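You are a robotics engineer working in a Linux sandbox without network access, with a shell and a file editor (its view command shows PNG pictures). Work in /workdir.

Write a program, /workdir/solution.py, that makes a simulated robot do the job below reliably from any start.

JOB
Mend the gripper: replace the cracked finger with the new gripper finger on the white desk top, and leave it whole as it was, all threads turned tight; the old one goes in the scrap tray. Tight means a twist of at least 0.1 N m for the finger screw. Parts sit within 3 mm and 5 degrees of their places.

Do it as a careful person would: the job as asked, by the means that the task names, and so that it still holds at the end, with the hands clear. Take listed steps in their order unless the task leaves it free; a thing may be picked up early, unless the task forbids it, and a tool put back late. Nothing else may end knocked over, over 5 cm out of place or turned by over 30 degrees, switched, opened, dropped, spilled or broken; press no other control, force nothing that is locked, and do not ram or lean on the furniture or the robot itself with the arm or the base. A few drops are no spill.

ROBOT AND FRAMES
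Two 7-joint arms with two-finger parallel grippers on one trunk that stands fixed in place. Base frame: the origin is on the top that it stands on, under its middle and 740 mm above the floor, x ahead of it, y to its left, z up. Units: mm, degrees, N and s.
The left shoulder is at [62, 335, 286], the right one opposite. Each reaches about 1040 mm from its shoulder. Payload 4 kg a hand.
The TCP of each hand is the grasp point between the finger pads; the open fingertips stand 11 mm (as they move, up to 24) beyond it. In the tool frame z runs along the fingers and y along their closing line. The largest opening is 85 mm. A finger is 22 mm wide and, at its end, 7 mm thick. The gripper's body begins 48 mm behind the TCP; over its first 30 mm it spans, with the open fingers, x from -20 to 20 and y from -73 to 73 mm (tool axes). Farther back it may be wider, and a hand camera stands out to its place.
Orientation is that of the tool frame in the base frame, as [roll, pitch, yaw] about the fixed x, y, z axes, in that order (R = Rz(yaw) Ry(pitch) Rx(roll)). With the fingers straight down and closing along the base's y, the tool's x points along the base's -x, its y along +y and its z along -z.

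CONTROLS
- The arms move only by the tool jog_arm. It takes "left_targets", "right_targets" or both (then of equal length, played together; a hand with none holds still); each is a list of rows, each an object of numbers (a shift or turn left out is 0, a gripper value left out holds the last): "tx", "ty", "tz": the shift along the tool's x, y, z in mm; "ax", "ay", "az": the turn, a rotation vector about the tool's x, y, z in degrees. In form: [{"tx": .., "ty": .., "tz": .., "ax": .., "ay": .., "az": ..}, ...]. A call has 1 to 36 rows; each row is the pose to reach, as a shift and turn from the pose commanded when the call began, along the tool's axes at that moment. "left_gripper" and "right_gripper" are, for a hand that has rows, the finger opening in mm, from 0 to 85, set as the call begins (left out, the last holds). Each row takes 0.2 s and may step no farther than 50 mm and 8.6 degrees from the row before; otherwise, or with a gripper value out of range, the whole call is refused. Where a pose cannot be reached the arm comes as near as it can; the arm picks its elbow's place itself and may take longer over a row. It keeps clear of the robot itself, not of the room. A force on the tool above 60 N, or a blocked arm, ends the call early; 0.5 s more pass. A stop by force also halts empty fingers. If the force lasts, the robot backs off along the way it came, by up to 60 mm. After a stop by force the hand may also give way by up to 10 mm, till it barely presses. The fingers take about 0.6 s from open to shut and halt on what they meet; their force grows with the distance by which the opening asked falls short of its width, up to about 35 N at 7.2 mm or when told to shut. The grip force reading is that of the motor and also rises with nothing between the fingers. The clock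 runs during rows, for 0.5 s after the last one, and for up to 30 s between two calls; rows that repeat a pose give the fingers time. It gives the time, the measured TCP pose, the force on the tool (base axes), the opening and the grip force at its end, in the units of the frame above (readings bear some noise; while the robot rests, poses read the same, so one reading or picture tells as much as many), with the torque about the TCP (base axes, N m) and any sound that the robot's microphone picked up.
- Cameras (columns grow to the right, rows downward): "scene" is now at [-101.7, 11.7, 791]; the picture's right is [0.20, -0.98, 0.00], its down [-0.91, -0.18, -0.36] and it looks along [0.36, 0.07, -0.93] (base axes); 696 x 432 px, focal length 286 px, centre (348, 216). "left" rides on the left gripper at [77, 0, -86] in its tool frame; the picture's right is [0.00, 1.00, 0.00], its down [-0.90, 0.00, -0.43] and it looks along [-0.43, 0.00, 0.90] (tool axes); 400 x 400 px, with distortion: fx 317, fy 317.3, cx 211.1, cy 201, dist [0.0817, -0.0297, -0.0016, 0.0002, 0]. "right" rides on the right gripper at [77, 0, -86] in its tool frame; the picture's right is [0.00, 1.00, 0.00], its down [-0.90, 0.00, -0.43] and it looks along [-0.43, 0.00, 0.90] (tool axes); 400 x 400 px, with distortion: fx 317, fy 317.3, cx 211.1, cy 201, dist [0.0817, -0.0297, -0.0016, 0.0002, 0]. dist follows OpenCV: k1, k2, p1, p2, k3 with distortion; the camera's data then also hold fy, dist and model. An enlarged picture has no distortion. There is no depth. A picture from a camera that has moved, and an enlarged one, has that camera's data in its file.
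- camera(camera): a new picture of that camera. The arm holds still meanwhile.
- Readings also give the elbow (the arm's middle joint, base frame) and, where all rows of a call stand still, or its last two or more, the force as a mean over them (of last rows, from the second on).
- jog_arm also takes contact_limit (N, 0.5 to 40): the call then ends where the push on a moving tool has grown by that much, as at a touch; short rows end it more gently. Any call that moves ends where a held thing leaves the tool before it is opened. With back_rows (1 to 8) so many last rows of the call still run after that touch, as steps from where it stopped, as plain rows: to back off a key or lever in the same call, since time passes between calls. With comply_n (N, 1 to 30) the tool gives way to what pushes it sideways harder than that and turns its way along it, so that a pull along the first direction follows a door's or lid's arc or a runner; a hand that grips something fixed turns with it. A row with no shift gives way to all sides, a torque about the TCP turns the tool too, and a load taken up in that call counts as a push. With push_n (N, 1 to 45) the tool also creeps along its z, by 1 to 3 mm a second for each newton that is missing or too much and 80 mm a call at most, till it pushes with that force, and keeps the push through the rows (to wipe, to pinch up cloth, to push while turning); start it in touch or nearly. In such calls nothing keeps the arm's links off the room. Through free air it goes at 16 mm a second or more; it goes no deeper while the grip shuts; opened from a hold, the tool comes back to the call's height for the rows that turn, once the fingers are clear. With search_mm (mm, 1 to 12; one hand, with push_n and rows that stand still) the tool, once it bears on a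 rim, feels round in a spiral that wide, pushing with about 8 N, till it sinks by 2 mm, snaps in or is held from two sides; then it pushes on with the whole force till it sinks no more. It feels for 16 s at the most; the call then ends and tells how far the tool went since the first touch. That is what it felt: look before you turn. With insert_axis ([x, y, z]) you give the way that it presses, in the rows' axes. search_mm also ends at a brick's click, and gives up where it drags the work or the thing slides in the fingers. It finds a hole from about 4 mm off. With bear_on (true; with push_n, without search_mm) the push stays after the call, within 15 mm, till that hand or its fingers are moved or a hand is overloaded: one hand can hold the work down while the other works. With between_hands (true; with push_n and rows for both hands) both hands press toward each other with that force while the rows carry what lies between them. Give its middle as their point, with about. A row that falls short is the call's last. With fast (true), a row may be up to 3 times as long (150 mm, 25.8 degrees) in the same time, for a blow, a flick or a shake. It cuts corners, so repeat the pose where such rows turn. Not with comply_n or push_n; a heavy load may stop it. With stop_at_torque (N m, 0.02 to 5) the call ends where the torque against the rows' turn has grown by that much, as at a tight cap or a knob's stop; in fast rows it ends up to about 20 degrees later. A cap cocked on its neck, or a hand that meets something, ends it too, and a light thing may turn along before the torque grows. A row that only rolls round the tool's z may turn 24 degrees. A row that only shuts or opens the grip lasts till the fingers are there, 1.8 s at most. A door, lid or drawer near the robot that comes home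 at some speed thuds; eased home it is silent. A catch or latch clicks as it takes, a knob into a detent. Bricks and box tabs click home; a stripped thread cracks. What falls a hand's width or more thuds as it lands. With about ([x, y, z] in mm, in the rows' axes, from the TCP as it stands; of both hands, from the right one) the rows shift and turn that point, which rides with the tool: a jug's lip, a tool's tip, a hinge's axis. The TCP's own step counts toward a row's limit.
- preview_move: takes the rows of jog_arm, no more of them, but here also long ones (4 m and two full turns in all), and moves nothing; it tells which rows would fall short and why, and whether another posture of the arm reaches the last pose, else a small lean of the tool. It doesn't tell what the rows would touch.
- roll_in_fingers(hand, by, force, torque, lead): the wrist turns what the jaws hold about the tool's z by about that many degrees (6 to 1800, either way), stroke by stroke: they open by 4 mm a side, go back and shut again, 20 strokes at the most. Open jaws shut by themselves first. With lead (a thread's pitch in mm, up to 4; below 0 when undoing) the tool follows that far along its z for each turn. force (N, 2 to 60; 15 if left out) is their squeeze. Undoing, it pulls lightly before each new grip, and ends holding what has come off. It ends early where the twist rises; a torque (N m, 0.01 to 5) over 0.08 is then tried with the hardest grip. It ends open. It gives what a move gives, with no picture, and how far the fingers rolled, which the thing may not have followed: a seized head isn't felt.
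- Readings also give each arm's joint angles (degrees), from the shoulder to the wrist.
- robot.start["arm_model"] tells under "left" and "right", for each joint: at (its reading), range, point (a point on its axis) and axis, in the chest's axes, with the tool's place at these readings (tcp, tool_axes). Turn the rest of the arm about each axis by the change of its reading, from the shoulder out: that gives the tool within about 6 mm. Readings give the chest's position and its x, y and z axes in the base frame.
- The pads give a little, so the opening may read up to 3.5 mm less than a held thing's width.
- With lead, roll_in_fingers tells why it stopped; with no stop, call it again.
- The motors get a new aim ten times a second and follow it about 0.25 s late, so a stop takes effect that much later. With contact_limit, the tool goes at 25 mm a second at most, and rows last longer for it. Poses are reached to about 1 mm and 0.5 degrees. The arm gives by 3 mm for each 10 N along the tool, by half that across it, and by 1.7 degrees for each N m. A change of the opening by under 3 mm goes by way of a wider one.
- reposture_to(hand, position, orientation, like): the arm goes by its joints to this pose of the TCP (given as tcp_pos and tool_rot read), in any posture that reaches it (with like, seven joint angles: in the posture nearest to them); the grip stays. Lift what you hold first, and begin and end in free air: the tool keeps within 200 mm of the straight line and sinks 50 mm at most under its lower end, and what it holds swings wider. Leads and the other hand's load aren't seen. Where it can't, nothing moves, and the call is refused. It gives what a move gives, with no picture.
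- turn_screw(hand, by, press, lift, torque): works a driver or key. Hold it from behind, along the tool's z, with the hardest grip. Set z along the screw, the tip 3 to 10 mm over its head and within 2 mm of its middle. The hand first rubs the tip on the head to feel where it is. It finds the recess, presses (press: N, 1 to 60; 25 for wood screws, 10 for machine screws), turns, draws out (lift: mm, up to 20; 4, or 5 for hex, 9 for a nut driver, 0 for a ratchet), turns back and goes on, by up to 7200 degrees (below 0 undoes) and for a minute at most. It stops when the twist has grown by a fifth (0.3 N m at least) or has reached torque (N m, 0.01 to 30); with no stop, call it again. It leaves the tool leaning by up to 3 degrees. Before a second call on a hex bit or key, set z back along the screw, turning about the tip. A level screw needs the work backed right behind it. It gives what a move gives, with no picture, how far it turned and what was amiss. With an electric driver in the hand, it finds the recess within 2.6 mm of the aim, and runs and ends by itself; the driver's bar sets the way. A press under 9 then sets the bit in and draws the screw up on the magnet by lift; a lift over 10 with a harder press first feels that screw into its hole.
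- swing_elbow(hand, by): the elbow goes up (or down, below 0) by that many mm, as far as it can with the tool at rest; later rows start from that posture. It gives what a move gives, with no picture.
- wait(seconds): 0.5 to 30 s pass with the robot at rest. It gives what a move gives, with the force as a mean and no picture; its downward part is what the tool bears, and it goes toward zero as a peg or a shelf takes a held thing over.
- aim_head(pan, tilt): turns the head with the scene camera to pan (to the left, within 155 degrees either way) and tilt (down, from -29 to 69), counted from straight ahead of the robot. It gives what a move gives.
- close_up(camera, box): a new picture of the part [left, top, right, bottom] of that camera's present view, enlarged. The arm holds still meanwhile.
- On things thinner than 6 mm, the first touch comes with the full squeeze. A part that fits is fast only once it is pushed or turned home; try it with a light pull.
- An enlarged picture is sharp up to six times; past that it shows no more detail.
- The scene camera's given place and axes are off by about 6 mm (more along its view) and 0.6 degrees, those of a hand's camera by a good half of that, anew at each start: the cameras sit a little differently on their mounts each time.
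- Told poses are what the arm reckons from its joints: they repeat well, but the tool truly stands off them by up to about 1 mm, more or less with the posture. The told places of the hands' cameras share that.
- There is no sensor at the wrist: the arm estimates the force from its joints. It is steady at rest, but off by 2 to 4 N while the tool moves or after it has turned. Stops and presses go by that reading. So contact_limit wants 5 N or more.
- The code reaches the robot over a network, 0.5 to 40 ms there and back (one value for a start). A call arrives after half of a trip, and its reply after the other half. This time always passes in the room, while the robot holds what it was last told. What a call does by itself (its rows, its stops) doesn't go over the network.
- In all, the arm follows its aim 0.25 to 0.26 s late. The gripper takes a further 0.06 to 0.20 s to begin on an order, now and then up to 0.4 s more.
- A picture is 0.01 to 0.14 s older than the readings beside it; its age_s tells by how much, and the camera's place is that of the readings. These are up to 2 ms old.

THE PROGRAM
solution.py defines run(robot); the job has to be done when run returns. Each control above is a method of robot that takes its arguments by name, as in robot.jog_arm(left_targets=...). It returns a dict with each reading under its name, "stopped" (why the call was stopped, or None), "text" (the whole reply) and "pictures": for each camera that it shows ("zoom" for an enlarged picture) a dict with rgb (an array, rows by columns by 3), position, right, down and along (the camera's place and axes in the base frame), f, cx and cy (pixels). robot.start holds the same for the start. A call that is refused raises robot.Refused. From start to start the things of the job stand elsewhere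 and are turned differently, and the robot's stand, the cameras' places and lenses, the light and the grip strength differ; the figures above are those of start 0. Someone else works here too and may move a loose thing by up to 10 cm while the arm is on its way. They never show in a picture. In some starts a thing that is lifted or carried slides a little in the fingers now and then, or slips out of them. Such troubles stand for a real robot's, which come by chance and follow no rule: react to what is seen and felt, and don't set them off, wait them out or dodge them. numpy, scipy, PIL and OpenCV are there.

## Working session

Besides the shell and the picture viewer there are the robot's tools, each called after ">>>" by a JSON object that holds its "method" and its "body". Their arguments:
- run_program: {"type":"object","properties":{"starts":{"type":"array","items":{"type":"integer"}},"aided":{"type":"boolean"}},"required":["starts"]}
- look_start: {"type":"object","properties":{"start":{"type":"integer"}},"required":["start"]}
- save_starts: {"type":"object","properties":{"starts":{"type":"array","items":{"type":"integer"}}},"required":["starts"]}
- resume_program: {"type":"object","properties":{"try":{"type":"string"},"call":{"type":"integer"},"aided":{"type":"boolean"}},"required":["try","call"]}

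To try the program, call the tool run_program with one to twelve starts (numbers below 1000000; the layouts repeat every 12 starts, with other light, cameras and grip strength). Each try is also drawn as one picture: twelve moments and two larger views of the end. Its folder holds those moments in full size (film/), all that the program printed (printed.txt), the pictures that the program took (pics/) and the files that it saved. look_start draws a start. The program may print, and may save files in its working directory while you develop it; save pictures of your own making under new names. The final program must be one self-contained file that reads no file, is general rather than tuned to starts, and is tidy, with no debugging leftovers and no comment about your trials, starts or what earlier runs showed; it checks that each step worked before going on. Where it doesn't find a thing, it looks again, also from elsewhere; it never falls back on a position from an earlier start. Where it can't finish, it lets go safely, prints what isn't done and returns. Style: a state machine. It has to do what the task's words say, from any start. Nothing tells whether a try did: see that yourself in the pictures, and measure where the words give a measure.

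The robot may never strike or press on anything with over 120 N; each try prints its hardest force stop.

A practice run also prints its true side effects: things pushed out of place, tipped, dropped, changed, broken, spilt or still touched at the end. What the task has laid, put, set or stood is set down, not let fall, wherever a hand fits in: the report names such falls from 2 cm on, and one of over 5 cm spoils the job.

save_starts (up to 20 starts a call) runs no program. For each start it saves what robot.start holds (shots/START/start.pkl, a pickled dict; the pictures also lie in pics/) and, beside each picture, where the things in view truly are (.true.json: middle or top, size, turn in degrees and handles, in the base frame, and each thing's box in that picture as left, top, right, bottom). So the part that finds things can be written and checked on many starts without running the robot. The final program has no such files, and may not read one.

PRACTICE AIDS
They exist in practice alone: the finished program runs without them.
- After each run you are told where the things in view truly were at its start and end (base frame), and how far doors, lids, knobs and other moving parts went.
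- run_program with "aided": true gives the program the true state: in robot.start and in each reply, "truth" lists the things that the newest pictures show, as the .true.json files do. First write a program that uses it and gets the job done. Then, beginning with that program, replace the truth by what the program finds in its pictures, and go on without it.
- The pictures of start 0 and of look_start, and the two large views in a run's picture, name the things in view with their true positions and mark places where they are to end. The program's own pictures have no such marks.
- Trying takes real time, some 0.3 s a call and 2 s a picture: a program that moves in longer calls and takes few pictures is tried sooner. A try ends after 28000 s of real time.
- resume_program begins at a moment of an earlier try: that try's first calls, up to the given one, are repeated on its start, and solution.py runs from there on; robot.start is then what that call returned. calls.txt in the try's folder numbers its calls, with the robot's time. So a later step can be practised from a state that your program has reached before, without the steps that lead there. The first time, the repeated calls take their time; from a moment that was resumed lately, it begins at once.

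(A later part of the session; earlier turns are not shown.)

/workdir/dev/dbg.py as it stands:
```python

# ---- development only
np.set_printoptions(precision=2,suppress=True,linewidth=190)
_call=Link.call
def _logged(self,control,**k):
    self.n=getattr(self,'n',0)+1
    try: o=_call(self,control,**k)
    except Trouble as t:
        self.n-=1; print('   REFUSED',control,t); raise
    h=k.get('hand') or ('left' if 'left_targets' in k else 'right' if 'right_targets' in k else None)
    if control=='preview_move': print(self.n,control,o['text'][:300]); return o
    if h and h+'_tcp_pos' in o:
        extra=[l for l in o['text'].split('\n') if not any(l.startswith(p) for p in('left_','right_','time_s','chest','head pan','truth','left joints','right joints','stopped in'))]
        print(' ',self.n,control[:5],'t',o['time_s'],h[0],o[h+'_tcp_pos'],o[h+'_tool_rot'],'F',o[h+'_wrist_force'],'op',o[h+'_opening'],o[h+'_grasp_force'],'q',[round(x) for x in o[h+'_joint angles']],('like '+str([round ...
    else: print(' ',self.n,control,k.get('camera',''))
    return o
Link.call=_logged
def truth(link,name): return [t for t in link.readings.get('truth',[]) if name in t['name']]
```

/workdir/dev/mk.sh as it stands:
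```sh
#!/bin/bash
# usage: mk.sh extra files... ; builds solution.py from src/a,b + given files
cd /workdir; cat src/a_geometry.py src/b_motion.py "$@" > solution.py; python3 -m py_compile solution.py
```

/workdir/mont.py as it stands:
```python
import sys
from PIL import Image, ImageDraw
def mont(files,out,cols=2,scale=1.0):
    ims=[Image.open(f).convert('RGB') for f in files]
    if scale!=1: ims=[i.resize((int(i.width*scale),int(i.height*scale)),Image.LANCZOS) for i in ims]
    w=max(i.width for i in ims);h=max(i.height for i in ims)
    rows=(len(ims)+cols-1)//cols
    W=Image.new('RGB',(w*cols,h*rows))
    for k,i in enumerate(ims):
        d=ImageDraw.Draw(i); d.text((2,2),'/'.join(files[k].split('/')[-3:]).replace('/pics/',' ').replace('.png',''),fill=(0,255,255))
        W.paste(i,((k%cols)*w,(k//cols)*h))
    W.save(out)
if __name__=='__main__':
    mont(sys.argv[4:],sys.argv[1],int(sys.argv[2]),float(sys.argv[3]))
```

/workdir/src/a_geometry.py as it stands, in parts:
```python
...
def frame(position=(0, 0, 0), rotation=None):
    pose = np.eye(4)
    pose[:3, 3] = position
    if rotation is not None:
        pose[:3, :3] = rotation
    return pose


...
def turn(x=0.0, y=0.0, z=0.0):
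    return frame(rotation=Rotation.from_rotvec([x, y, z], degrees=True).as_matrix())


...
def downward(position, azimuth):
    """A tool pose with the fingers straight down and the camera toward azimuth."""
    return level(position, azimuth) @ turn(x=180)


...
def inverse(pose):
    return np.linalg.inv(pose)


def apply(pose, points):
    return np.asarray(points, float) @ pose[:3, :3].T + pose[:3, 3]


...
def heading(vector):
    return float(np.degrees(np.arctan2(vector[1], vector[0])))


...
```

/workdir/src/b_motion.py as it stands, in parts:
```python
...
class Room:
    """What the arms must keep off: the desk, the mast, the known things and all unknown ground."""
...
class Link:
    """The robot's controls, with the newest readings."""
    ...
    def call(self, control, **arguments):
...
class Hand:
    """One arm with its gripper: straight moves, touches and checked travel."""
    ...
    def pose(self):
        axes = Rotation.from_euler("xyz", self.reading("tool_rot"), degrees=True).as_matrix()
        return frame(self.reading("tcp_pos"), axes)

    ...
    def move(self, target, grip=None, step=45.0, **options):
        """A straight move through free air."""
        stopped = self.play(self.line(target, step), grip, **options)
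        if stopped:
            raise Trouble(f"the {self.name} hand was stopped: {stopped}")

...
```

>>> {"method": "run_program", "body": {"starts": [2,3,9,11], "aided": true}}

```text
start 2: the program crashed; ended at 34 s after 12 calls; force stops 0; side effects: gr driver is still touched; picture: runs/026_start2/film.png
truly, at the start (base frame, mm): gripper finger middle [116.0, -109.0, 35.0], turned -176.0 degrees; gripper finger middle [190.0, -171.0, 109.0], turned 90.0 degrees; cracked finger middle [190.0, -269.0, 109.0], turned -90.0 degrees; scrap tray top [246.0, 14.0, 4.0], turned -85.0 degrees; leaflet middle [485.0, -238.0, 133.0], turned -83.0 degrees; safety goggles middle [530.0, -660.0, 37.0], turned -105.0 degrees; cross screwdriver middle [189.0, -438.0, 15.0], turned -2.0 degrees; scrap tray middle [246.0, 14.0, 14.0], turned -85.0 degrees
truly, at the end (base frame, mm): gripper finger middle [116.0, -109.0, 35.0], turned -176.0 degrees; gripper finger middle [190.0, -171.0, 109.0], turned 90.0 degrees; cracked finger middle [190.0, -269.0, 109.0], turned -90.0 degrees; scrap tray top [246.0, 14.0, 4.0], turned -85.0 degrees; cross screwdriver middle [357.0, -31.0, 417.0], turned -59.0 degrees; leaflet middle [485.0, -238.0, 133.0], turned -83.0 degrees; scrap tray middle [246.0, 14.0, 14.0], turned -85.0 degrees
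181.7, -438.0, 66.7] [179.9, 24.3, -2.1] F [1.6, 2.4, 5.1] op 50.0 0.0 q [-10, 29, 18, 139, 3, 35, 24]   
  7 jog_a t 22.3 r [182.2, -437.8, 26.6] [179.8, 24.0, -2.1] F [3.2, 2.5, 3.2] op 50.0 0.0 q [-12, 37, 16, 140, 1, 26, 24]   
  8 jog_a t 23.4 r [182.1, -437.8, 26.4] [179.8, 24.0, -2.1] F [3.2, 2.3, 3.3] op 27.2 21.7 q [-12, 37, 16, 140, 1, 26, 24]   
  9 jog_a t 24.9 r [182.0, -437.5, 247.1] [179.9, 23.9, -2.1] F [2.9, 2.3, 2.2] op 26.9 21.4 q [-5, 1, 20, 123, 9, 78, 19]   
meet 0.31945528864033956 (np.float64(29.388284802475354), (340, -30, 35, 30, 90)) [[ -9.51   0.75   0.   111.87 -63.89  88.7  -38.88]
 [  2.91   2.14   0.   116.3  -69.39  76.12 -38.  ]] [[ 17.07 -28.29   0.   114.05 -42.15  56.24  -5.21]
 [ 33.71 -18.54   0.   118.95 -40.06  34.31  -9.4 ]]
  10 repos t 27.9 r [346.3, -288.5, 404.1] [-156.4, 23.8, -27.2] F [2.6, 1.0, 2.8] op 26.9 21.5 q [-18, 6, 3, 92, -27, 102, -13] like [-20, 6, 0, 92, -27, 102, -13]  
  11 repos t 30.8 r [352.0, -32.9, 428.3] [-135.2, 54.3, -39.4] F [2.0, -0.3, 2.2] op 26.9 21.9 q [-4, 2, -7, 116, -69, 76, -38] like [3, 2, 0, 116, -69, 76, -38]  
  12 repos t 34.1 l [323.5, 111.9, 476.8] [141.3, -22.2, 5.1] F [-5.1, 1.7, 1.2] op 85.3 0.1 q [9, -22, -2, 107, -36, 67, -1] like [17, -28, 0, 114, -42, 56, -5] STOP stopped (left hand): the arm was blocked (upper arm on something outside); the commanded pose is now the measu ['the left upper arm leant on something, up to 20 N', 'stops so far: 1', 'stopped (left hand): the arm was blocked (upper arm on something outside); the commanded pose is now the measured one']
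Traceback (most recent call last):
  File "solution.py", line 465, in run
    B.travel(PB@shift(z=-90),qb[0]); B.move(PB@shift(z=-90),grip=55); link.call('camera',camera=B.name); link.call('camera',camera='scene'); print(truth(link,'driver'),D@shift(102))
    ~~~~~~~~^^^^^^^^^^^^^^^^^^^^^^^
  File "solution.py", line 387, in travel
    if self.reposture(*stops[following]):
       ~~~~~~~~~~~~~~^^^^^^^^^^^^^^^^^^^
  File "solution.py", line 340, in reposture
    raise Trouble(f"the {self.name} hand was stopped: {reply['stopped']}")
<run_path>.Trouble: the left hand was stopped: stopped (left hand): the arm was blocked (upper arm on something outside); the commanded pose is now the measured one

start 3: the program crashed; ended at 37 s after 13 calls; force stops 0; side effects: gr driver is still touched; picture: runs/026_start3/film.png
truly, at the start (base frame, mm): gripper finger middle [309.0, -158.0, 35.0], turned -145.0 degrees; gripper finger middle [190.0, -171.0, 109.0], turned 90.0 degrees; cracked finger middle [190.0, -269.0, 109.0], turned -90.0 degrees; scrap tray top [211.0, 25.0, 4.0], turned 62.0 degrees; leaflet middle [512.0, -175.0, 133.0], turned -81.0 degrees; safety goggles middle [530.0, -660.0, 37.0], turned -105.0 degrees; scrap tray middle [211.0, 25.0, 14.0], turned 62.0 degrees
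truly, at the end (base frame, mm): gripper finger middle [309.0, -158.0, 35.0], turned -145.0 degrees; gripper finger middle [190.0, -171.0, 109.0], turned 90.0 degrees; cracked finger middle [190.0, -269.0, 109.0], turned -90.0 degrees; scrap tray top [211.0, 25.0, 4.0], turned 62.0 degrees; cross screwdriver middle [358.0, -30.0, 416.0], turned -60.0 degrees; leaflet middle [512.0, -175.0, 133.0], turned -81.0 degrees; scrap tray middle [211.0, 25.0, 14.0], turned 62.0 degrees
]   
  8 jog_a t 23.8 r [105.2, -443.9, 26.0] [180.0, 34.1, -23.0] F [-1.3, -1.6, -1.8] op 27.3 22.9 q [-38, 42, 4, 140, 15, 32, 4]   
  9 jog_a t 25.3 r [105.8, -443.3, 245.5] [180.0, 34.1, -22.9] F [-0.7, -1.6, -2.8] op 27.3 22.8 q [-39, 5, 3, 126, 10, 82, 15]   
meet 0.3681686347043167 (np.float64(30.879916906051946), (340, -30, 35, 30, 90)) [[-48.31  11.88 -42.83 114.31 -64.48  86.09 -31.94]
 [-36.75  12.03 -42.9  118.38 -71.33  75.15 -30.11]] [[ 17.1  -28.32   0.   114.06 -42.13  56.23  -5.25]
 [ 33.75 -18.57   0.   118.97 -40.02  34.3   -9.46]]
  10 repos t 28.2 r [380.1, -329.6, 419.5] [-179.9, 0.2, 0.3] F [-3.0, -0.4, -1.7] op 27.3 22.7 q [-15, 2, -16, 84, 0, 94, 0] like [0, 1, 0, 85, 0, 94, 0]  
  11 repos t 30.5 r [276.2, -237.8, 349.3] [-154.2, 33.8, -30.7] F [-0.1, -2.0, -1.4] op 27.3 22.8 q [-26, 2, -6, 112, -31, 94, -13] like [-20, 1, 0, 112, -31, 94, -13]  
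  12 repos t 33.2 r [353.0, -33.3, 425.9] [-123.0, 60.6, -25.1] F [0.2, -1.2, -1.5] op 27.3 23.4 q [-35, 13, -41, 118, -71, 75, -30] like [-37, 12, -43, 118, -71, 75, -30]  
  13 repos t 36.9 l [318.2, 96.9, 479.4] [137.6, -22.5, 7.7] F [1.0, 3.8, 0.8] op 85.3 0.0 q [9, -23, -3, 110, -39, 63, -2] like [17, -28, 0, 114, -42, 56, -5] STOP stopped (left hand): the arm was blocked (upper arm on something outside); the commanded pose is now the measu ['the left upper arm leant on something, up to 70 N', 'hardest press of base, trunk or arm so far: 69 N', 'stops so far: 1', 'stopped (left hand): the arm was blocked (upper arm on something outside); the commanded pose is now the measured one']
Traceback (most recent call last):
  File "solution.py", line 465, in run
    B.travel(PB@shift(z=-90),qb[0]); B.move(PB@shift(z=-90),grip=55); link.call('camera',camera=B.name); link.call('camera',camera='scene'); print(truth(link,'driver'),D@shift(102))
    ~~~~~~~~^^^^^^^^^^^^^^^^^^^^^^^
  File "solution.py", line 387, in travel
    if self.reposture(*stops[following]):
       ~~~~~~~~~~~~~~^^^^^^^^^^^^^^^^^^^
  File "solution.py", line 340, in reposture
    raise Trouble(f"the {self.name} hand was stopped: {reply['stopped']}")
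<run_path>.Trouble: the left hand was stopped: stopped (left hand): the arm was blocked (upper arm on something outside); the commanded pose is now the measured one

start 9: the program ran to its end; ended at 81 s after 61 calls; force stops 0; side effects: gr driver is still touched; picture: runs/026_start9/film.png
truly, at the start (base frame, mm): gripper finger middle [98.0, 194.0, 35.0], turned 15.0 degrees; gripper finger middle [190.0, 29.0, 109.0], turned 90.0 degrees; cracked finger middle [190.0, -69.0, 109.0], turned -90.0 degrees; scrap tray top [243.0, 173.0, 4.0], turned -105.0 degrees; leaflet middle [460.0, -114.0, 133.0], turned -98.0 degrees; scrap tray middle [243.0, 173.0, 14.0], turned -105.0 degrees; tape measure middle [760.0, 440.0, 33.0], turned 115.0 degrees
truly, at the end (base frame, mm): gripper finger middle [98.0, 194.0, 35.0], turned 15.0 degrees; gripper finger middle [190.0, 29.0, 109.0], turned 90.0 degrees; finger screw middle [190.0, -67.0, 77.0], turned -90.0 degrees; finger screw middle [190.0, -89.0, 77.0], turned -90.0 degrees; cracked finger middle [190.0, -69.0, 109.0], turned -90.0 degrees; scrap tray top [243.0, 173.0, 4.0], turned -105.0 degrees; cross screwdriver middle [188.0, -90.0, 227.0], turned -158.0 degrees; leaflet middle [460.0, -114.0, 133.0], turned -98.0 degrees; screw holder middle [91.0, 98.0, 7.0], turned -104.0 degrees; scrap tray middle [243.0, 173.0, 14.0], turned -105.0 degrees; safety goggles middle [530.0, -460.0, 37.0], turned -105.0 degrees
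38.8 q [76, 19, 5, 85, -2, 76, -51]   
  46 jog_a t 68.4 l [189.8, -89.2, 290.5] [-179.9, 0.2, -20.3] F [-0.3, 0.8, 0.2] op 29.0 38.8 q [76, 19, 5, 86, -2, 75, -51]   
ERR [-0.2 -0.2 -0.5] [0. 0. 0.] [ 0.1 -0.2  0.3]
  47 jog_a t 69.1 l [189.5, -89.2, 298.5] [-179.9, 0.2, -20.3] F [-0.2, 1.7, 1.1] op 29.0 38.2 q [76, 19, 4, 86, -2, 76, -51]   
  48 jog_a t 70.0 l [189.7, -89.2, 290.2] [-179.8, 0.2, -20.3] F [-0.5, 2.4, 0.5] op 29.0 38.4 q [76, 19, 4, 86, -2, 75, -51]   
ERR [-0.3 -0.2 -0.8] [0. 0. 0.] [ 0.2 -0.2  0.3]
  49 jog_a t 70.7 l [189.5, -89.1, 298.7] [-179.9, 0.2, -20.3] F [-0.7, 2.0, -0.1] op 29.0 38.2 q [76, 19, 4, 86, -2, 76, -51]   
  50 jog_a t 71.6 l [189.9, -89.0, 291.3] [-179.8, 0.2, -20.3] F [0.7, 1.9, 1.3] op 29.0 38.8 q [77, 19, 7, 86, -2, 75, -50]   
ERR [-0.1  0.   0.3] [0. 0. 0.] [ 0.2 -0.2  0.3]
  51 jog_a t 72.3 l [190.1, -88.7, 298.8] [-179.9, 0.2, -20.3] F [-0.5, 0.6, 0.8] op 29.0 38.3 q [77, 19, 7, 86, -2, 76, -50]   
  52 jog_a t 73.2 l [190.3, -89.3, 290.0] [-179.8, 0.2, -20.3] F [-0.4, 0.3, -0.8] op 29.0 38.6 q [77, 19, 7, 87, -2, 75, -50]   
ERR [ 0.3 -0.3 -1. ] [ 0.1  0.  -0.3] [ 0.2 -0.2  0.3]
  53 jog_a t 73.9 l [189.2, -89.0, 299.4] [-179.9, 0.2, -20.3] F [-0.8, 2.0, 0.3] op 29.0 38.1 q [77, 18, 7, 86, -2, 76, -50]   
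  54 jog_a t 74.8 l [189.6, -89.2, 291.6] [-179.9, 0.2, -20.3] F [-2.0, 1.0, 1.3] op 29.0 38.5 q [77, 19, 6, 86, -2, 75, -50]   
ERR [-0.4 -0.2  0.6] [-0.2  0.3  0.7] [ 0.1 -0.2  0.3]
  55 jog_a t 75.7 l [190.4, -88.7, 298.9] [-179.9, 0.2, -20.3] F [-0.5, 0.9, -0.5] op 29.0 38.2 q [77, 19, 6, 86, -2, 76, -50]   
  56 jog_a t 76.6 l [189.9, -88.8, 291.3] [-179.9, 0.2, -19.8] F [-1.7, 0.5, 0.5] op 29.0 38.3 q [77, 19, 6, 87, -2, 75, -51]   
ERR [-0.1  0.2  0.3] [0.2 0.5 0.1] [ 0.1 -0.2 -0.2]
  57 jog_a t 77.3 l [190.1, -88.5, 288.8] [-179.9, 0.2, -19.8] F [-1.8, 1.4, 0.7] op 29.0 38.2 q [77, 19, 6, 87, -2, 74, -51]   
down [ 0.1  0.5 -2.2]
  58 jog_a t 78.0 l [190.1, -88.8, 286.4] [-179.9, 0.2, -19.8] F [0.0, 1.8, 0.7] op 29.0 38.3 q [77, 19, 6, 87, -2, 74, -51]   
down [ 0.1  0.2 -4.6]
  59 jog_a t 78.7 l [190.0, -88.6, 284.9] [-179.9, 0.2, -19.8] F [0.5, 1.4, 1.1] op 29.0 37.5 q [77, 19, 6, 88, -2, 74, -51]   
down [ 0.   0.4 -6.1]
  60 jog_a t 79.5 l [190.1, -88.3, 282.4] [-179.8, 0.2, -19.8] F [-1.3, 1.3, 2.1] op 29.0 38.4 q [77, 19, 6, 88, -2, 73, -51]   
down [ 0.1  0.7 -8.6]
  61 jog_a t 81.0 l [190.1, -88.9, 281.3] [-180.0, 0.0, -60.2] F [-1.0, 0.3, 1.1] op 29.0 38.7 q [71, 19, -2, 88, 1, 73, -13]

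start 11: the program ran to its end; ended at 98 s after 62 calls; force stops 0; side effects: gr driver is still touched; picture: runs/026_start11/film.png
truly, at the start (base frame, mm): gripper finger middle [222.0, -95.0, 35.0], turned -131.0 degrees; gripper finger middle [110.0, -29.0, 109.0], turned -90.0 degrees; cracked finger middle [110.0, 69.0, 109.0], turned 90.0 degrees; scrap tray top [53.0, -170.0, 4.0], turned 95.0 degrees; screw holder middle [244.0, 67.0, 7.0], turned 103.0 degrees; cross screwdriver middle [226.0, 225.0, 15.0], turned 161.0 degrees
truly, at the end (base frame, mm): gripper finger middle [222.0, -95.0, 35.0], turned -131.0 degrees; gripper finger middle [110.0, -29.0, 109.0], turned -90.0 degrees; finger screw middle [110.0, 67.0, 77.0], turned 90.0 degrees; finger screw middle [110.0, 89.0, 77.0], turned 90.0 degrees; cracked finger middle [110.0, 69.0, 109.0], turned 90.0 degrees; scrap tray top [53.0, -170.0, 4.0], turned 95.0 degrees; cross screwdriver middle [109.0, 88.0, 227.0], turned 171.0 degrees; screw holder middle [244.0, 67.0, 7.0], turned 103.0 degrees; leaflet middle [-179.0, 32.0, 133.0], turned 90.0 degrees; scrap tray middle [53.0, -170.0, 14.0], turned 95.0 degrees
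, 129.8] F [3.2, -3.7, 1.0] op 32.8 42.7 q [76, 17, -10, 88, 3, 75, 44]   
  46 jog_a t 85.3 r [109.8, 89.2, 290.9] [179.9, 0.0, 129.8] F [4.0, -3.1, 4.3] op 32.8 42.4 q [76, 17, -10, 90, 3, 74, 44]   
ERR [-0.2  0.2 -0.1] [0. 0. 0.] [-0.1 -0.   0.2]
  47 jog_a t 86.0 r [109.7, 89.1, 299.0] [179.9, 0.0, 129.8] F [3.6, -3.2, 0.8] op 32.8 42.6 q [76, 17, -10, 88, 3, 75, 44]   
  48 jog_a t 86.9 r [109.8, 88.9, 290.1] [179.9, 0.0, 129.8] F [2.3, -2.5, 4.5] op 32.8 43.1 q [76, 17, -10, 90, 3, 74, 44]   
ERR [-0.2 -0.1 -0.9] [0. 0. 0.] [-0.1 -0.   0.2]
  49 jog_a t 87.7 r [109.6, 88.8, 298.9] [179.9, 0.0, 129.8] F [3.5, -4.2, 1.2] op 32.8 43.2 q [76, 17, -10, 88, 3, 75, 44]   
  50 jog_a t 88.6 r [109.5, 88.6, 290.6] [179.9, 0.0, 129.8] F [3.1, -3.1, 3.9] op 32.8 42.8 q [76, 17, -10, 90, 3, 74, 44]   
ERR [-0.5 -0.4 -0.4] [0. 0. 0.] [-0.1 -0.   0.2]
  51 jog_a t 89.3 r [109.9, 89.2, 299.4] [179.9, 0.0, 129.8] F [4.2, -4.6, 1.9] op 32.8 43.1 q [76, 17, -10, 88, 3, 75, 44]   
  52 jog_a t 90.2 r [110.5, 89.5, 291.0] [179.9, 0.0, 129.8] F [3.8, -4.2, 3.7] op 32.8 42.9 q [76, 17, -10, 89, 3, 74, 44]   
ERR [0.5 0.5 0. ] [0.5 0.4 0.4] [-0.1 -0.   0.2]
  53 jog_a t 90.9 r [110.4, 89.4, 299.1] [179.9, -0.1, 129.8] F [3.3, -3.3, 1.4] op 32.8 42.8 q [76, 17, -10, 88, 3, 75, 44]   
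  54 jog_a t 91.8 r [110.4, 88.7, 290.6] [179.9, 0.0, 129.8] F [2.3, -3.3, 4.1] op 32.8 42.5 q [75, 17, -10, 90, 3, 74, 44]   
ERR [ 0.4 -0.3 -0.4] [ 0.  -0.1  0.4] [-0.1 -0.   0.2]
  55 jog_a t 92.6 r [109.6, 88.9, 299.7] [179.9, 0.0, 129.8] F [2.5, -3.3, 2.1] op 32.8 43.1 q [75, 17, -10, 88, 3, 75, 44]   
  56 jog_a t 93.5 r [109.4, 89.3, 291.5] [179.9, 0.0, 129.8] F [2.8, -3.5, 4.0] op 32.8 42.9 q [75, 17, -10, 89, 3, 74, 44]   
ERR [-0.6  0.3  0.5] [-0.4  0.2  0.8] [-0.1 -0.   0.2]
  57 jog_a t 94.2 r [109.5, 89.4, 289.3] [179.9, 0.0, 129.8] F [2.5, -3.0, 3.9] op 32.8 43.1 q [75, 17, -10, 90, 3, 73, 44]   
down [-0.5  0.4 -1.7]
  58 jog_a t 94.9 r [109.5, 89.4, 287.9] [179.9, 0.0, 129.8] F [2.9, -2.8, 4.6] op 32.8 43.1 q [75, 17, -10, 90, 3, 73, 44]   
down [-0.5  0.4 -3.1]
  59 jog_a t 95.7 r [109.4, 89.2, 285.0] [179.9, 0.0, 129.8] F [3.0, -3.4, 4.7] op 32.8 42.6 q [75, 17, -10, 90, 3, 73, 43]   
down [-0.6  0.2 -6. ]
  60 jog_a t 96.4 r [109.3, 89.4, 283.8] [179.9, 0.0, 129.8] F [3.0, -3.6, 5.0] op 32.8 42.8 q [75, 17, -10, 90, 3, 72, 43]   
down [-0.7  0.4 -7.2]
  61 jog_a t 98.1 r [110.0, 88.5, 280.4] [-179.9, 0.1, 89.8] F [1.1, -2.1, 2.2] op 32.8 42.5 q [80, 17, -4, 91, 1, 72, 6]
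```

```bash
cd /workdir; cp solution.py /tmp/sol_e15.py; cat > solution.py <<'E'
def run(robot):
    for pan,tilt in ((90,30),(140,30),(140,0),(-140,30),(-90,30),(0,20)):
        robot.aim_head(pan=pan,tilt=tilt); robot.camera(camera='scene')
E
```

```text
(no output)
```

>>> {"method": "run_program", "body": {"starts": [2,8,11,4]}}

```text
start 2: the program ran to its end; ended at 13 s after 12 calls; force stops 0; side effects: none; picture: runs/027_start2/film.png
truly, at the start (base frame, mm): gripper finger middle [116.0, -109.0, 35.0], turned -176.0 degrees; gripper finger middle [190.0, -171.0, 109.0], turned 90.0 degrees; cracked finger middle [190.0, -269.0, 109.0], turned -90.0 degrees; scrap tray top [246.0, 14.0, 4.0], turned -85.0 degrees; leaflet middle [485.0, -238.0, 133.0], turned -83.0 degrees; safety goggles middle [530.0, -660.0, 37.0], turned -105.0 degrees; cross screwdriver middle [189.0, -438.0, 15.0], turned -2.0 degrees; scrap tray middle [246.0, 14.0, 14.0], turned -85.0 degrees
truly, at the end (base frame, mm): leaflet middle [485.0, -238.0, 133.0], turned -83.0 degrees; safety goggles middle [530.0, -660.0, 37.0], turned -105.0 degrees; cross screwdriver middle [189.0, -438.0, 15.0], turned -2.0 degrees

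start 8: the program ran to its end; ended at 13 s after 12 calls; force stops 0; side effects: none; picture: runs/027_start8/film.png
truly, at the start (base frame, mm): gripper finger middle [530.0, -202.0, 35.0], turned 33.0 degrees; gripper finger middle [410.0, 71.0, 109.0], turned -90.0 degrees; finger screw middle [410.0, 167.0, 77.0], turned 90.0 degrees; finger screw middle [410.0, 189.0, 77.0], turned 90.0 degrees; cracked finger middle [410.0, 169.0, 109.0], turned 90.0 degrees; scrap tray top [370.0, -132.0, 4.0], turned 91.0 degrees; scrap tray middle [370.0, -132.0, 14.0], turned 91.0 degrees; cross screwdriver middle [408.0, 358.0, 15.0], turned -173.0 degrees; leaflet middle [189.0, 39.0, 133.0], turned 87.0 degrees; screw holder middle [564.0, 54.0, 7.0], turned 64.0 degrees
truly, at the end (base frame, mm): gripper finger middle [530.0, -202.0, 35.0], turned 33.0 degrees; gripper finger middle [410.0, 71.0, 109.0], turned -90.0 degrees; finger screw middle [410.0, 167.0, 77.0], turned 90.0 degrees; finger screw middle [410.0, 189.0, 77.0], turned 90.0 degrees; cracked finger middle [410.0, 169.0, 109.0], turned 90.0 degrees; scrap tray top [370.0, -132.0, 4.0], turned 91.0 degrees; scrap tray middle [370.0, -132.0, 14.0], turned 91.0 degrees; cross screwdriver middle [408.0, 358.0, 15.0], turned -173.0 degrees; screw holder middle [564.0, 54.0, 7.0], turned 64.0 degrees

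start 11: the program ran to its end; ended at 13 s after 12 calls; force stops 0; side effects: none; picture: runs/027_start11/film.png
truly, at the start (base frame, mm): gripper finger middle [222.0, -95.0, 35.0], turned -131.0 degrees; gripper finger middle [110.0, -29.0, 109.0], turned -90.0 degrees; cracked finger middle [110.0, 69.0, 109.0], turned 90.0 degrees; scrap tray top [53.0, -170.0, 4.0], turned 95.0 degrees; screw holder middle [244.0, 67.0, 7.0], turned 103.0 degrees; cross screwdriver middle [226.0, 225.0, 15.0], turned 161.0 degrees
truly, at the end (base frame, mm): gripper finger middle [222.0, -95.0, 35.0], turned -131.0 degrees; screw holder middle [244.0, 67.0, 7.0], turned 103.0 degrees; cross screwdriver middle [226.0, 225.0, 15.0], turned 161.0 degrees

start 4: the program ran to its end; ended at 13 s after 12 calls; force stops 0; side effects: none; picture: runs/027_start4/film.png
truly, at the start (base frame, mm): gripper finger middle [113.0, 12.0, 35.0], turned -32.0 degrees; gripper finger middle [190.0, -71.0, 109.0], turned 90.0 degrees; cracked finger middle [190.0, -169.0, 109.0], turned -90.0 degrees; scrap tray top [238.0, 148.0, 4.0], turned -106.0 degrees; leaflet middle [470.0, -38.0, 133.0], turned -80.0 degrees; cross screwdriver middle [261.0, -330.0, 15.0], turned -7.0 degrees; safety goggles middle [530.0, -560.0, 37.0], turned -105.0 degrees; leaflet middle [841.0, -120.0, 133.0], turned 90.0 degrees; scrap tray middle [238.0, 148.0, 14.0], turned -106.0 degrees
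truly, at the end (base frame, mm): leaflet middle [470.0, -38.0, 133.0], turned -80.0 degrees; cross screwdriver middle [261.0, -330.0, 15.0], turned -7.0 degrees; safety goggles middle [530.0, -560.0, 37.0], turned -105.0 degrees; leaflet middle [841.0, -120.0, 133.0], turned 90.0 degrees
```

```bash
cd /workdir; cp /tmp/sol_e15.py solution.py; python3 mont.py /tmp/m.png 3 0.9 $(ls runs/027_start2/pics/0*scene.png | tail -6) $(ls runs/027_start8/pics/0*scene.png | tail -6); ls runs/027_start2/pics
```

```text
000_left.json
000_left.png
000_right.json
000_right.png
000_scene.json
000_scene.png
002_scene.json
002_scene.png
004_scene.json
004_scene.png
006_scene.json
006_scene.png
008_scene.json
008_scene.png
010_scene.json
010_scene.png
012_scene.json
012_scene.png
```

View /tmp/m.png

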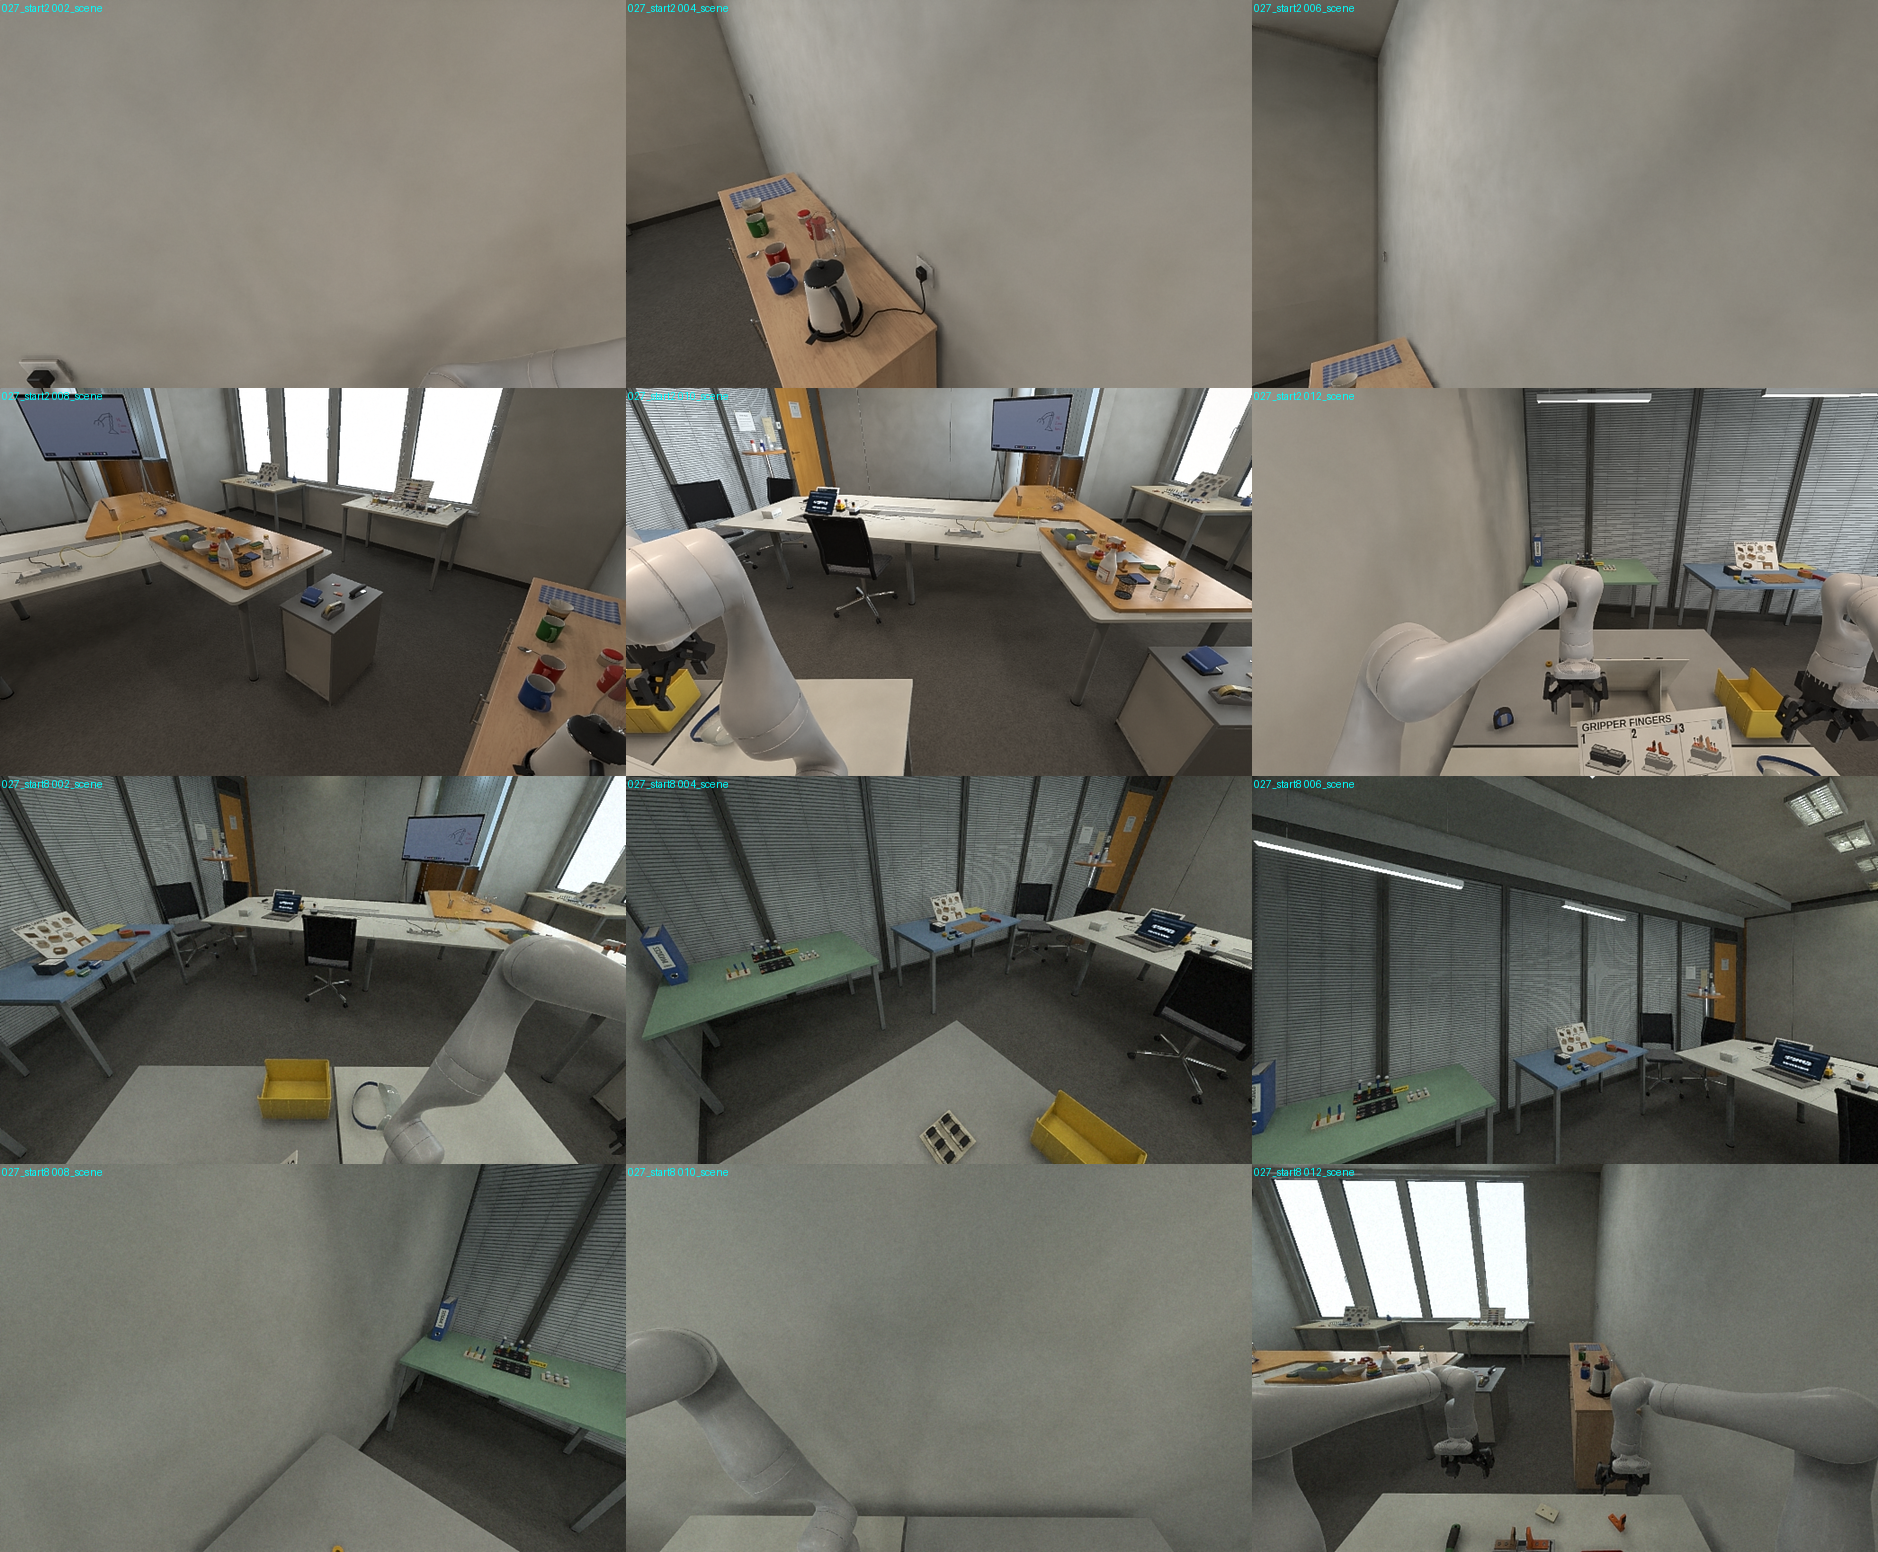

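```bash
cd /workdir; for s in 9 11; do grep -v "^  [3-6][0-9] jog\|^ERR\|^down" runs/026_start$s/printed.txt | cut -c1-420 | tail -22; done; python3 mont.py /tmp/m.png 4 1 $(ls runs/026_start9/pics/*.png | tail -2) $(ls runs/026_start11/pics/*.png | tail -2)
```

```text
  15 jog_a t 37.5 l [327.8, 21.3, 457.1] [129.1, -24.3, 11.6] F [-0.4, -0.7, 0.3] op 55.3 0.2 q [19, -20, -8, 118, -47, 41, -2]   
  16 jog_a t 41.4 l [336.6, 6.7, 445.4] [129.1, -24.2, 11.6] F [-0.5, 0.9, 0.5] op 55.3 0.1 q [20, -18, -10, 119, -48, 37, -1]  STOP stopped in row 17 (left hand): the force on the tool changed by as much as was asked; the commanded pose now l 
palm (array([ 0.41, -0.1 ,  8.76]), array([ 0.11, -0.04,  0.06]))
  17 jog_a t 42.5 l [336.8, 7.0, 444.9] [129.3, -24.3, 11.7] F [0.3, 1.8, -0.3] op 29.7 38.1 q [20, -18, -10, 119, -48, 37, -2]   
  18 jog_a t 43.4 r [354.4, -35.2, 425.5] [-123.3, 60.9, -25.3] F [-0.8, -2.7, 2.1] op 50.0 0.0 q [-34, 13, -40, 117, -71, 76, -30]   
  19 jog_a t 44.3 r [359.7, -102.7, 444.6] [-123.4, 60.9, -25.6] F [-1.8, -1.9, 1.8] op 50.0 0.0 q [-42, 12, -35, 113, -65, 88, -31]   
  20 camera left
  21 camera right
  22 camera scene
[{'name': 'cross screwdriver', 'centre': [358.0, -33.0, 416.0], 'size': [204.0, 34.0, 31.0], 'yaw': -61.0, 'tilt': 44, 'foot_top_z': [340.0, 491.0], 'handles': [[335.0, 8.0, 447.0]]}]
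  23 repos t 46.7 r [344.4, -185.1, 455.5] [-150.5, 24.5, -16.8] F [-2.0, -2.0, 1.8] op 50.0 0.1 q [-8, 5, -3, 86, -35, 104, -22] like [-6, 5, 0, 86, -35, 104, -22]  
  24 repos t 49.2 r [380.0, -330.2, 420.5] [180.0, -0.1, 0.2] F [-0.3, -0.9, 0.9] op 50.0 0.0 q [-5, 1, -5, 85, 0, 94, 0] like [0, 1, 0, 85, 0, 94, 0]  
0.026962813346070306 300 [[ 72.78  19.16   0.    87.93   0.    72.91 -12.78]
 [ 72.78  20.53   0.    91.7    0.    67.77 -12.78]
 [ 72.78  20.53   0.    91.7    0.    67.77  47.22]
 [ 72.78  20.53   0.    91.7    0.    67.77 -72.78]]
  25 repos t 52.5 l [189.6, -89.2, 280.8] [179.9, 0.1, -59.8] F [0.9, 1.4, 0.9] op 29.7 38.5 q [72, 19, -1, 88, 0, 73, -13] like [73, 19, 0, 88, 0, 73, -13]  
  26 jog_a t 53.3 l [189.8, -89.2, 280.8] [179.9, 0.1, -59.7] F [0.7, 0.9, 0.6] op 29.7 38.3 q [72, 19, -1, 88, 0, 73, -13]   
  27 camera left
[{'name': 'cross screwdriver', 'centre': [188.0, -90.0, 227.0], 'size': [204.0, 34.0, 31.0], 'yaw': -161.0, 'tilt': 88, 'foot_top_z': [125.0, 330.0], 'handles': [[190.0, -89.0, 284.0]]}] [{'name': 'finger screw', 'centre': [190.0, -67.0, 77.0], 'size': [11.0, 11.0, 17.0], 'yaw': -90.0, 'tilt': 0, 'foot_top_z': [69.0, 86.0]}, {'name': 'finger screw', 'centre': [190.0, -89.0, 77.0], 'size': [11.0, 11.0, 17.0], 'yaw': -
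  28 close_up left
  29 jog_a t 54.0 l [189.7, -89.0, 289.4] [179.8, 0.0, -59.7] F [-0.6, 0.9, 1.4] op 29.0 38.6 q [72, 19, -1, 87, 0, 74, -13]   
 [  0.     0.     0.     1.  ]]
  16 jog_a t 54.0 r [270.2, -16.3, 462.7] [157.2, -33.7, 96.9] F [-0.3, 0.7, 0.9] op 55.2 0.0 q [47, -19, -3, 106, -9, 54, 43]   
  17 jog_a t 57.6 r [276.8, -6.0, 448.1] [157.2, -33.7, 96.8] F [0.7, -0.4, 0.9] op 55.2 0.0 q [47, -17, -4, 107, -9, 50, 43]  STOP stopped in row 16 (right hand): the force on the tool changed by as much as was asked; the commanded pose now  
palm (array([-0.11,  0.2 ,  7.43]), array([-0.15, -0.18,  0.11]))
  18 jog_a t 58.8 r [276.5, -6.0, 448.1] [157.2, -33.7, 96.9] F [-0.2, -0.1, 1.0] op 32.8 42.4 q [47, -17, -4, 107, -9, 50, 43]   
  19 jog_a t 59.7 l [287.9, 26.4, 424.7] [155.7, 39.4, 68.0] F [1.7, -2.3, 2.1] op 50.0 0.1 q [26, -15, 0, 114, -41, 56, -87]   
  20 jog_a t 60.8 l [276.1, 75.1, 474.1] [155.7, 39.3, 68.0] F [2.0, -3.4, 1.3] op 50.0 0.0 q [23, -20, 6, 108, -38, 70, -88]   
  21 camera right
  22 camera left
  23 camera scene
[{'name': 'cross screwdriver', 'centre': [294.0, 24.0, 407.0], 'size': [204.0, 34.0, 31.0], 'yaw': 60.0, 'tilt': 56, 'foot_top_z': [315.0, 499.0], 'handles': [[276.0, -8.0, 450.0]]}]
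  24 repos t 66.1 l [379.9, 330.1, 420.6] [-179.9, -0.1, 0.1] F [1.8, -4.3, 1.9] op 50.0 0.0 q [8, 1, 8, 85, 0, 94, 0] like [0, 1, 0, 85, 0, 94, 0]  
0.02495916800279429 90 [[ 83.22  16.98   0.    91.08   0.    71.94   6.78]
 [ 83.22  18.42   0.    94.85   0.    66.73   6.78]
 [ 83.22  18.42   0.    94.85   0.    66.73 -53.22]
 [ 83.22  18.42   0.    94.85   0.    66.73  66.78]]
  25 repos t 69.2 r [109.7, 89.5, 280.5] [179.8, -0.2, 90.0] F [1.1, -3.5, 2.2] op 32.8 42.9 q [81, 17, -3, 91, 1, 72, 6] like [83, 17, 0, 91, 0, 72, 7]  
  26 jog_a t 69.9 r [110.0, 89.3, 280.7] [179.8, -0.2, 89.9] F [0.6, -3.6, 1.7] op 32.8 42.8 q [81, 17, -3, 91, 1, 72, 6]   
  27 camera right
[{'name': 'cross screwdriver', 'centre': [110.0, 90.0, 227.0], 'size': [204.0, 34.0, 31.0], 'yaw': 109.0, 'tilt': 90, 'foot_top_z': [125.0, 329.0], 'handles': [[110.0, 89.0, 284.0]]}] [{'name': 'finger screw', 'centre': [110.0, 67.0, 77.0], 'size': [11.0, 11.0, 17.0], 'yaw': 90.0, 'tilt': 0, 'foot_top_z': [69.0, 86.0]}, {'name': 'finger screw', 'centre': [110.0, 89.0, 77.0], 'size': [11.0, 11.0, 17.0], 'yaw': 90.0, '
  28 close_up right
  29 jog_a t 70.7 r [110.1, 89.2, 288.6] [179.8, -0.2, 89.9] F [0.5, -2.2, 0.1] op 32.8 42.5 q [81, 17, -3, 90, 1, 73, 6]   
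```

View /tmp/m.png

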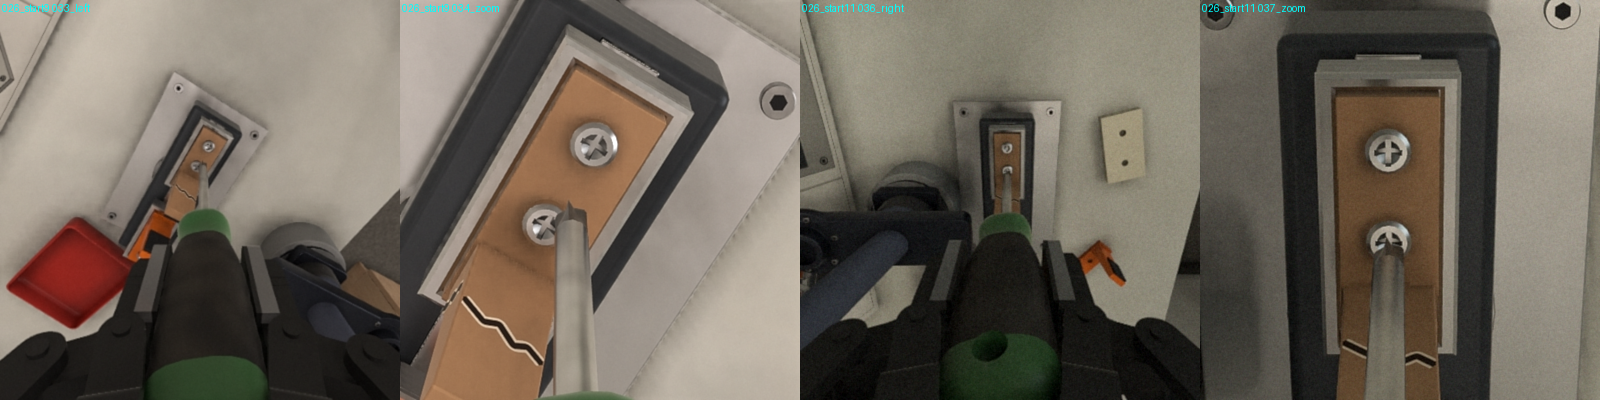

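```bash
cd /workdir
cat > dev/e16.py <<'E'

def resumed(robot):
    robot.start.setdefault('arm_model',{h:dict(point=[[60,330*s,0]],range=[[-175,175],[-126,126],[-175,175],[2,145],[-175,175],[-117,117],[-175,175]]) for h,s in (('left',1),('right',-1))})
    robot.start.setdefault('chest position',[0,0,286])
    link=Link(robot); room=Room(); L=Hand('left',link,room); R=Hand('right',link,room); L.other=R; R.other=L
    return link,room,L,R
def run(robot):
    link,room,L,R=resumed(robot)
    B=L if L.pose[2,3]<350 else R
    link.call('camera',camera=B.name); d=truth(link,'driver')[0]
    ax=apply(turn(z=d['yaw'])@turn(y=d['tilt']),(1,0,0)); tip=apply(inverse(B.pose),np.array(d['centre'])+102*ax); print(tip)
    Ss=sorted([t['centre'] for t in truth(link,'finger screw')],key=lambda c:-abs(c[1]))[:2]
    az=heading(B.pose[:3,0])
    def over(S,h): return downward((S[0],S[1],h),az)@frame(-tip)
    def look(): 
        link.call('close_up',camera=B.name,box=[160,110,260,210]); link.call('camera',camera=B.name); print([(t['centre'],t['yaw'],t['tilt']) for t in truth(link,'finger screw')+truth(link,'driver')])
    def ts(**k):
        o=link.call('turn_screw',hand=B.name,**k); B.aim=B.pose; print(o['text'][-600:]); print({k:v for k,v in o.items() if not k.startswith(('left_','right_','text','truth'))}); look()
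    S=Ss[0]
    B.move(over(S,92)); look(); ts(by=-720,press=10,lift=4)
    B.move(over(S,96)); ts(by=-1440,press=10,lift=4)
    B.move(over(S,98)); ts(by=2500,press=10,lift=4,torque=0.3)
E
dev/mk.sh dev/dbg.py dev/e16.py
```

```text
(no output)
```

>>> {"method": "resume_program", "body": {"try": "runs/026_start11", "call": 27, "aided": true}}

```text
start 11: the program crashed; ended at 121 s after 8 calls; force stops 0; side effects: gr driver is still touched; picture: runs/028_start11/film.png
truly, at the start (base frame, mm): gripper finger middle [222.0, -95.0, 35.0], turned -131.0 degrees; gripper finger middle [110.0, -29.0, 109.0], turned -90.0 degrees; cracked finger middle [110.0, 69.0, 109.0], turned 90.0 degrees; scrap tray top [53.0, -170.0, 4.0], turned 95.0 degrees; screw holder middle [244.0, 67.0, 7.0], turned 103.0 degrees; cross screwdriver middle [226.0, 225.0, 15.0], turned 161.0 degrees
truly, at the end (base frame, mm): gripper finger middle [222.0, -95.0, 35.0], turned -131.0 degrees; gripper finger middle [110.0, -29.0, 109.0], turned -90.0 degrees; finger screw middle [110.0, -27.0, 77.0], turned 90.0 degrees; finger screw middle [110.0, -49.0, 77.0], turned 90.0 degrees; finger screw middle [110.0, 67.0, 77.0], turned 90.0 degrees; finger screw middle [110.0, 89.0, 77.0], turned 90.0 degrees; cracked finger middle [110.0, 69.0, 109.0], turned 90.0 degrees; cross screwdriver middle [109.0, 76.0, 187.0], turned -37.0 degrees; screw holder middle [244.0, 67.0, 7.0], turned 103.0 degrees; leaflet middle [-179.0, 32.0, 133.0], turned 90.0 degrees; scrap tray middle [53.0, -170.0, 14.0], turned 95.0 degrees
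 194.0], 156.0, 90)]
  5 turn_ t 120.2 r [108.0, 77.7, 240.3] [-179.8, -2.7, -48.9] F [0.3, -0.4, -1.5] op 32.8 42.8 q [135, 44, 91, 98, -42, 84, -88]  STOP the bit has found no recess ['the right forearm leant on something, up to 65 N', 'hardest press of base, trunk or arm so far: 63 N', 'turned: 0.0', 'stopped: the bit has found no recess']
pos: [108.0, 77.7, 240.3]
right_tool_rot: [-179.8, -2.7, -48.9]
right_wrist_force: [0.3, -0.4, -1.5]
right_mean force: [-1.15, -0.68, 2.93]
right_wrist_torque: [0.08, -0.29, -0.13]
right_opening: 32.8
right_grasp_force: 42.8
right_joint angles: [135.2, 44.1, 90.8, 98.3, -41.7, 84.3, -88.1]
right_elbow: [-142.9, -112.2, 582.9]
the right forearm leant on something, up to 65 N
chest position: [0.2, 0.1, 285.8]
chest axes: [[1.0, 0.0, 0.0], [0.0, 1.0, 0.0], [0.0, 0.0, 1.0]]
head pan, tilt: [0.8, 71.7]
hardest press of base, trunk or arm so far: 63 N
turned: 0.0
stopped: the bit has found no recess
{'stopped': 'the bit has found no recess', 'time_s': 120.2, 'the right forearm leant on something, up to 65 N': '', 'chest position': [0.2, 0.1, 285.8], 'chest axes': [[1.0, 0.0, 0.0], [0.0, 1.0, 0.0], [0.0, 0.0, 1.0]], 'head pan, tilt': [0.8, 71.7], 'hardest press of base, trunk or arm so far': '63 N', 'turned': 0.0, 'pictures': {}}
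  6 close_up right
  7 camera right
[([110.0, -27.0, 77.0], 90.0, 0), ([110.0, -49.0, 77.0], 90.0, 0), ([110.0, 67.0, 77.0], 90.0, 0), ([110.0, 89.0, 77.0], 90.0, 0), ([109.0, 76.0, 186.0], -41.0, 87)]
  8 jog_a t 120.9 r [106.7, 77.4, 240.8] [-179.7, -2.7, -48.6] F [-0.4, -0.5, -1.9] op 32.8 43.0 q [136, 44, 91, 98, -42, 84, -88]  STOP stopped in row 1 (right hand): the arm was blocked (arm near the robot's body); the commanded pose is now the  ['the right forearm leant on something, up to 10 N', 'hardest press of base, trunk or arm so far: 63 N', 'stops so far: 1']
Traceback (most recent call last):
  File "solution.py", line 430, in run
    B.move(over(S,96)); ts(by=-1440,press=10,lift=4)
    ~~~~~~^^^^^^^^^^^^
  File "solution.py", line 311, in move
    raise Trouble(f"the {self.name} hand was stopped: {stopped}")
<run_path>.Trouble: the right hand was stopped: stopped in row 1 (right hand): the arm was blocked (arm near the robot's body); the commanded pose is now the measured one
```

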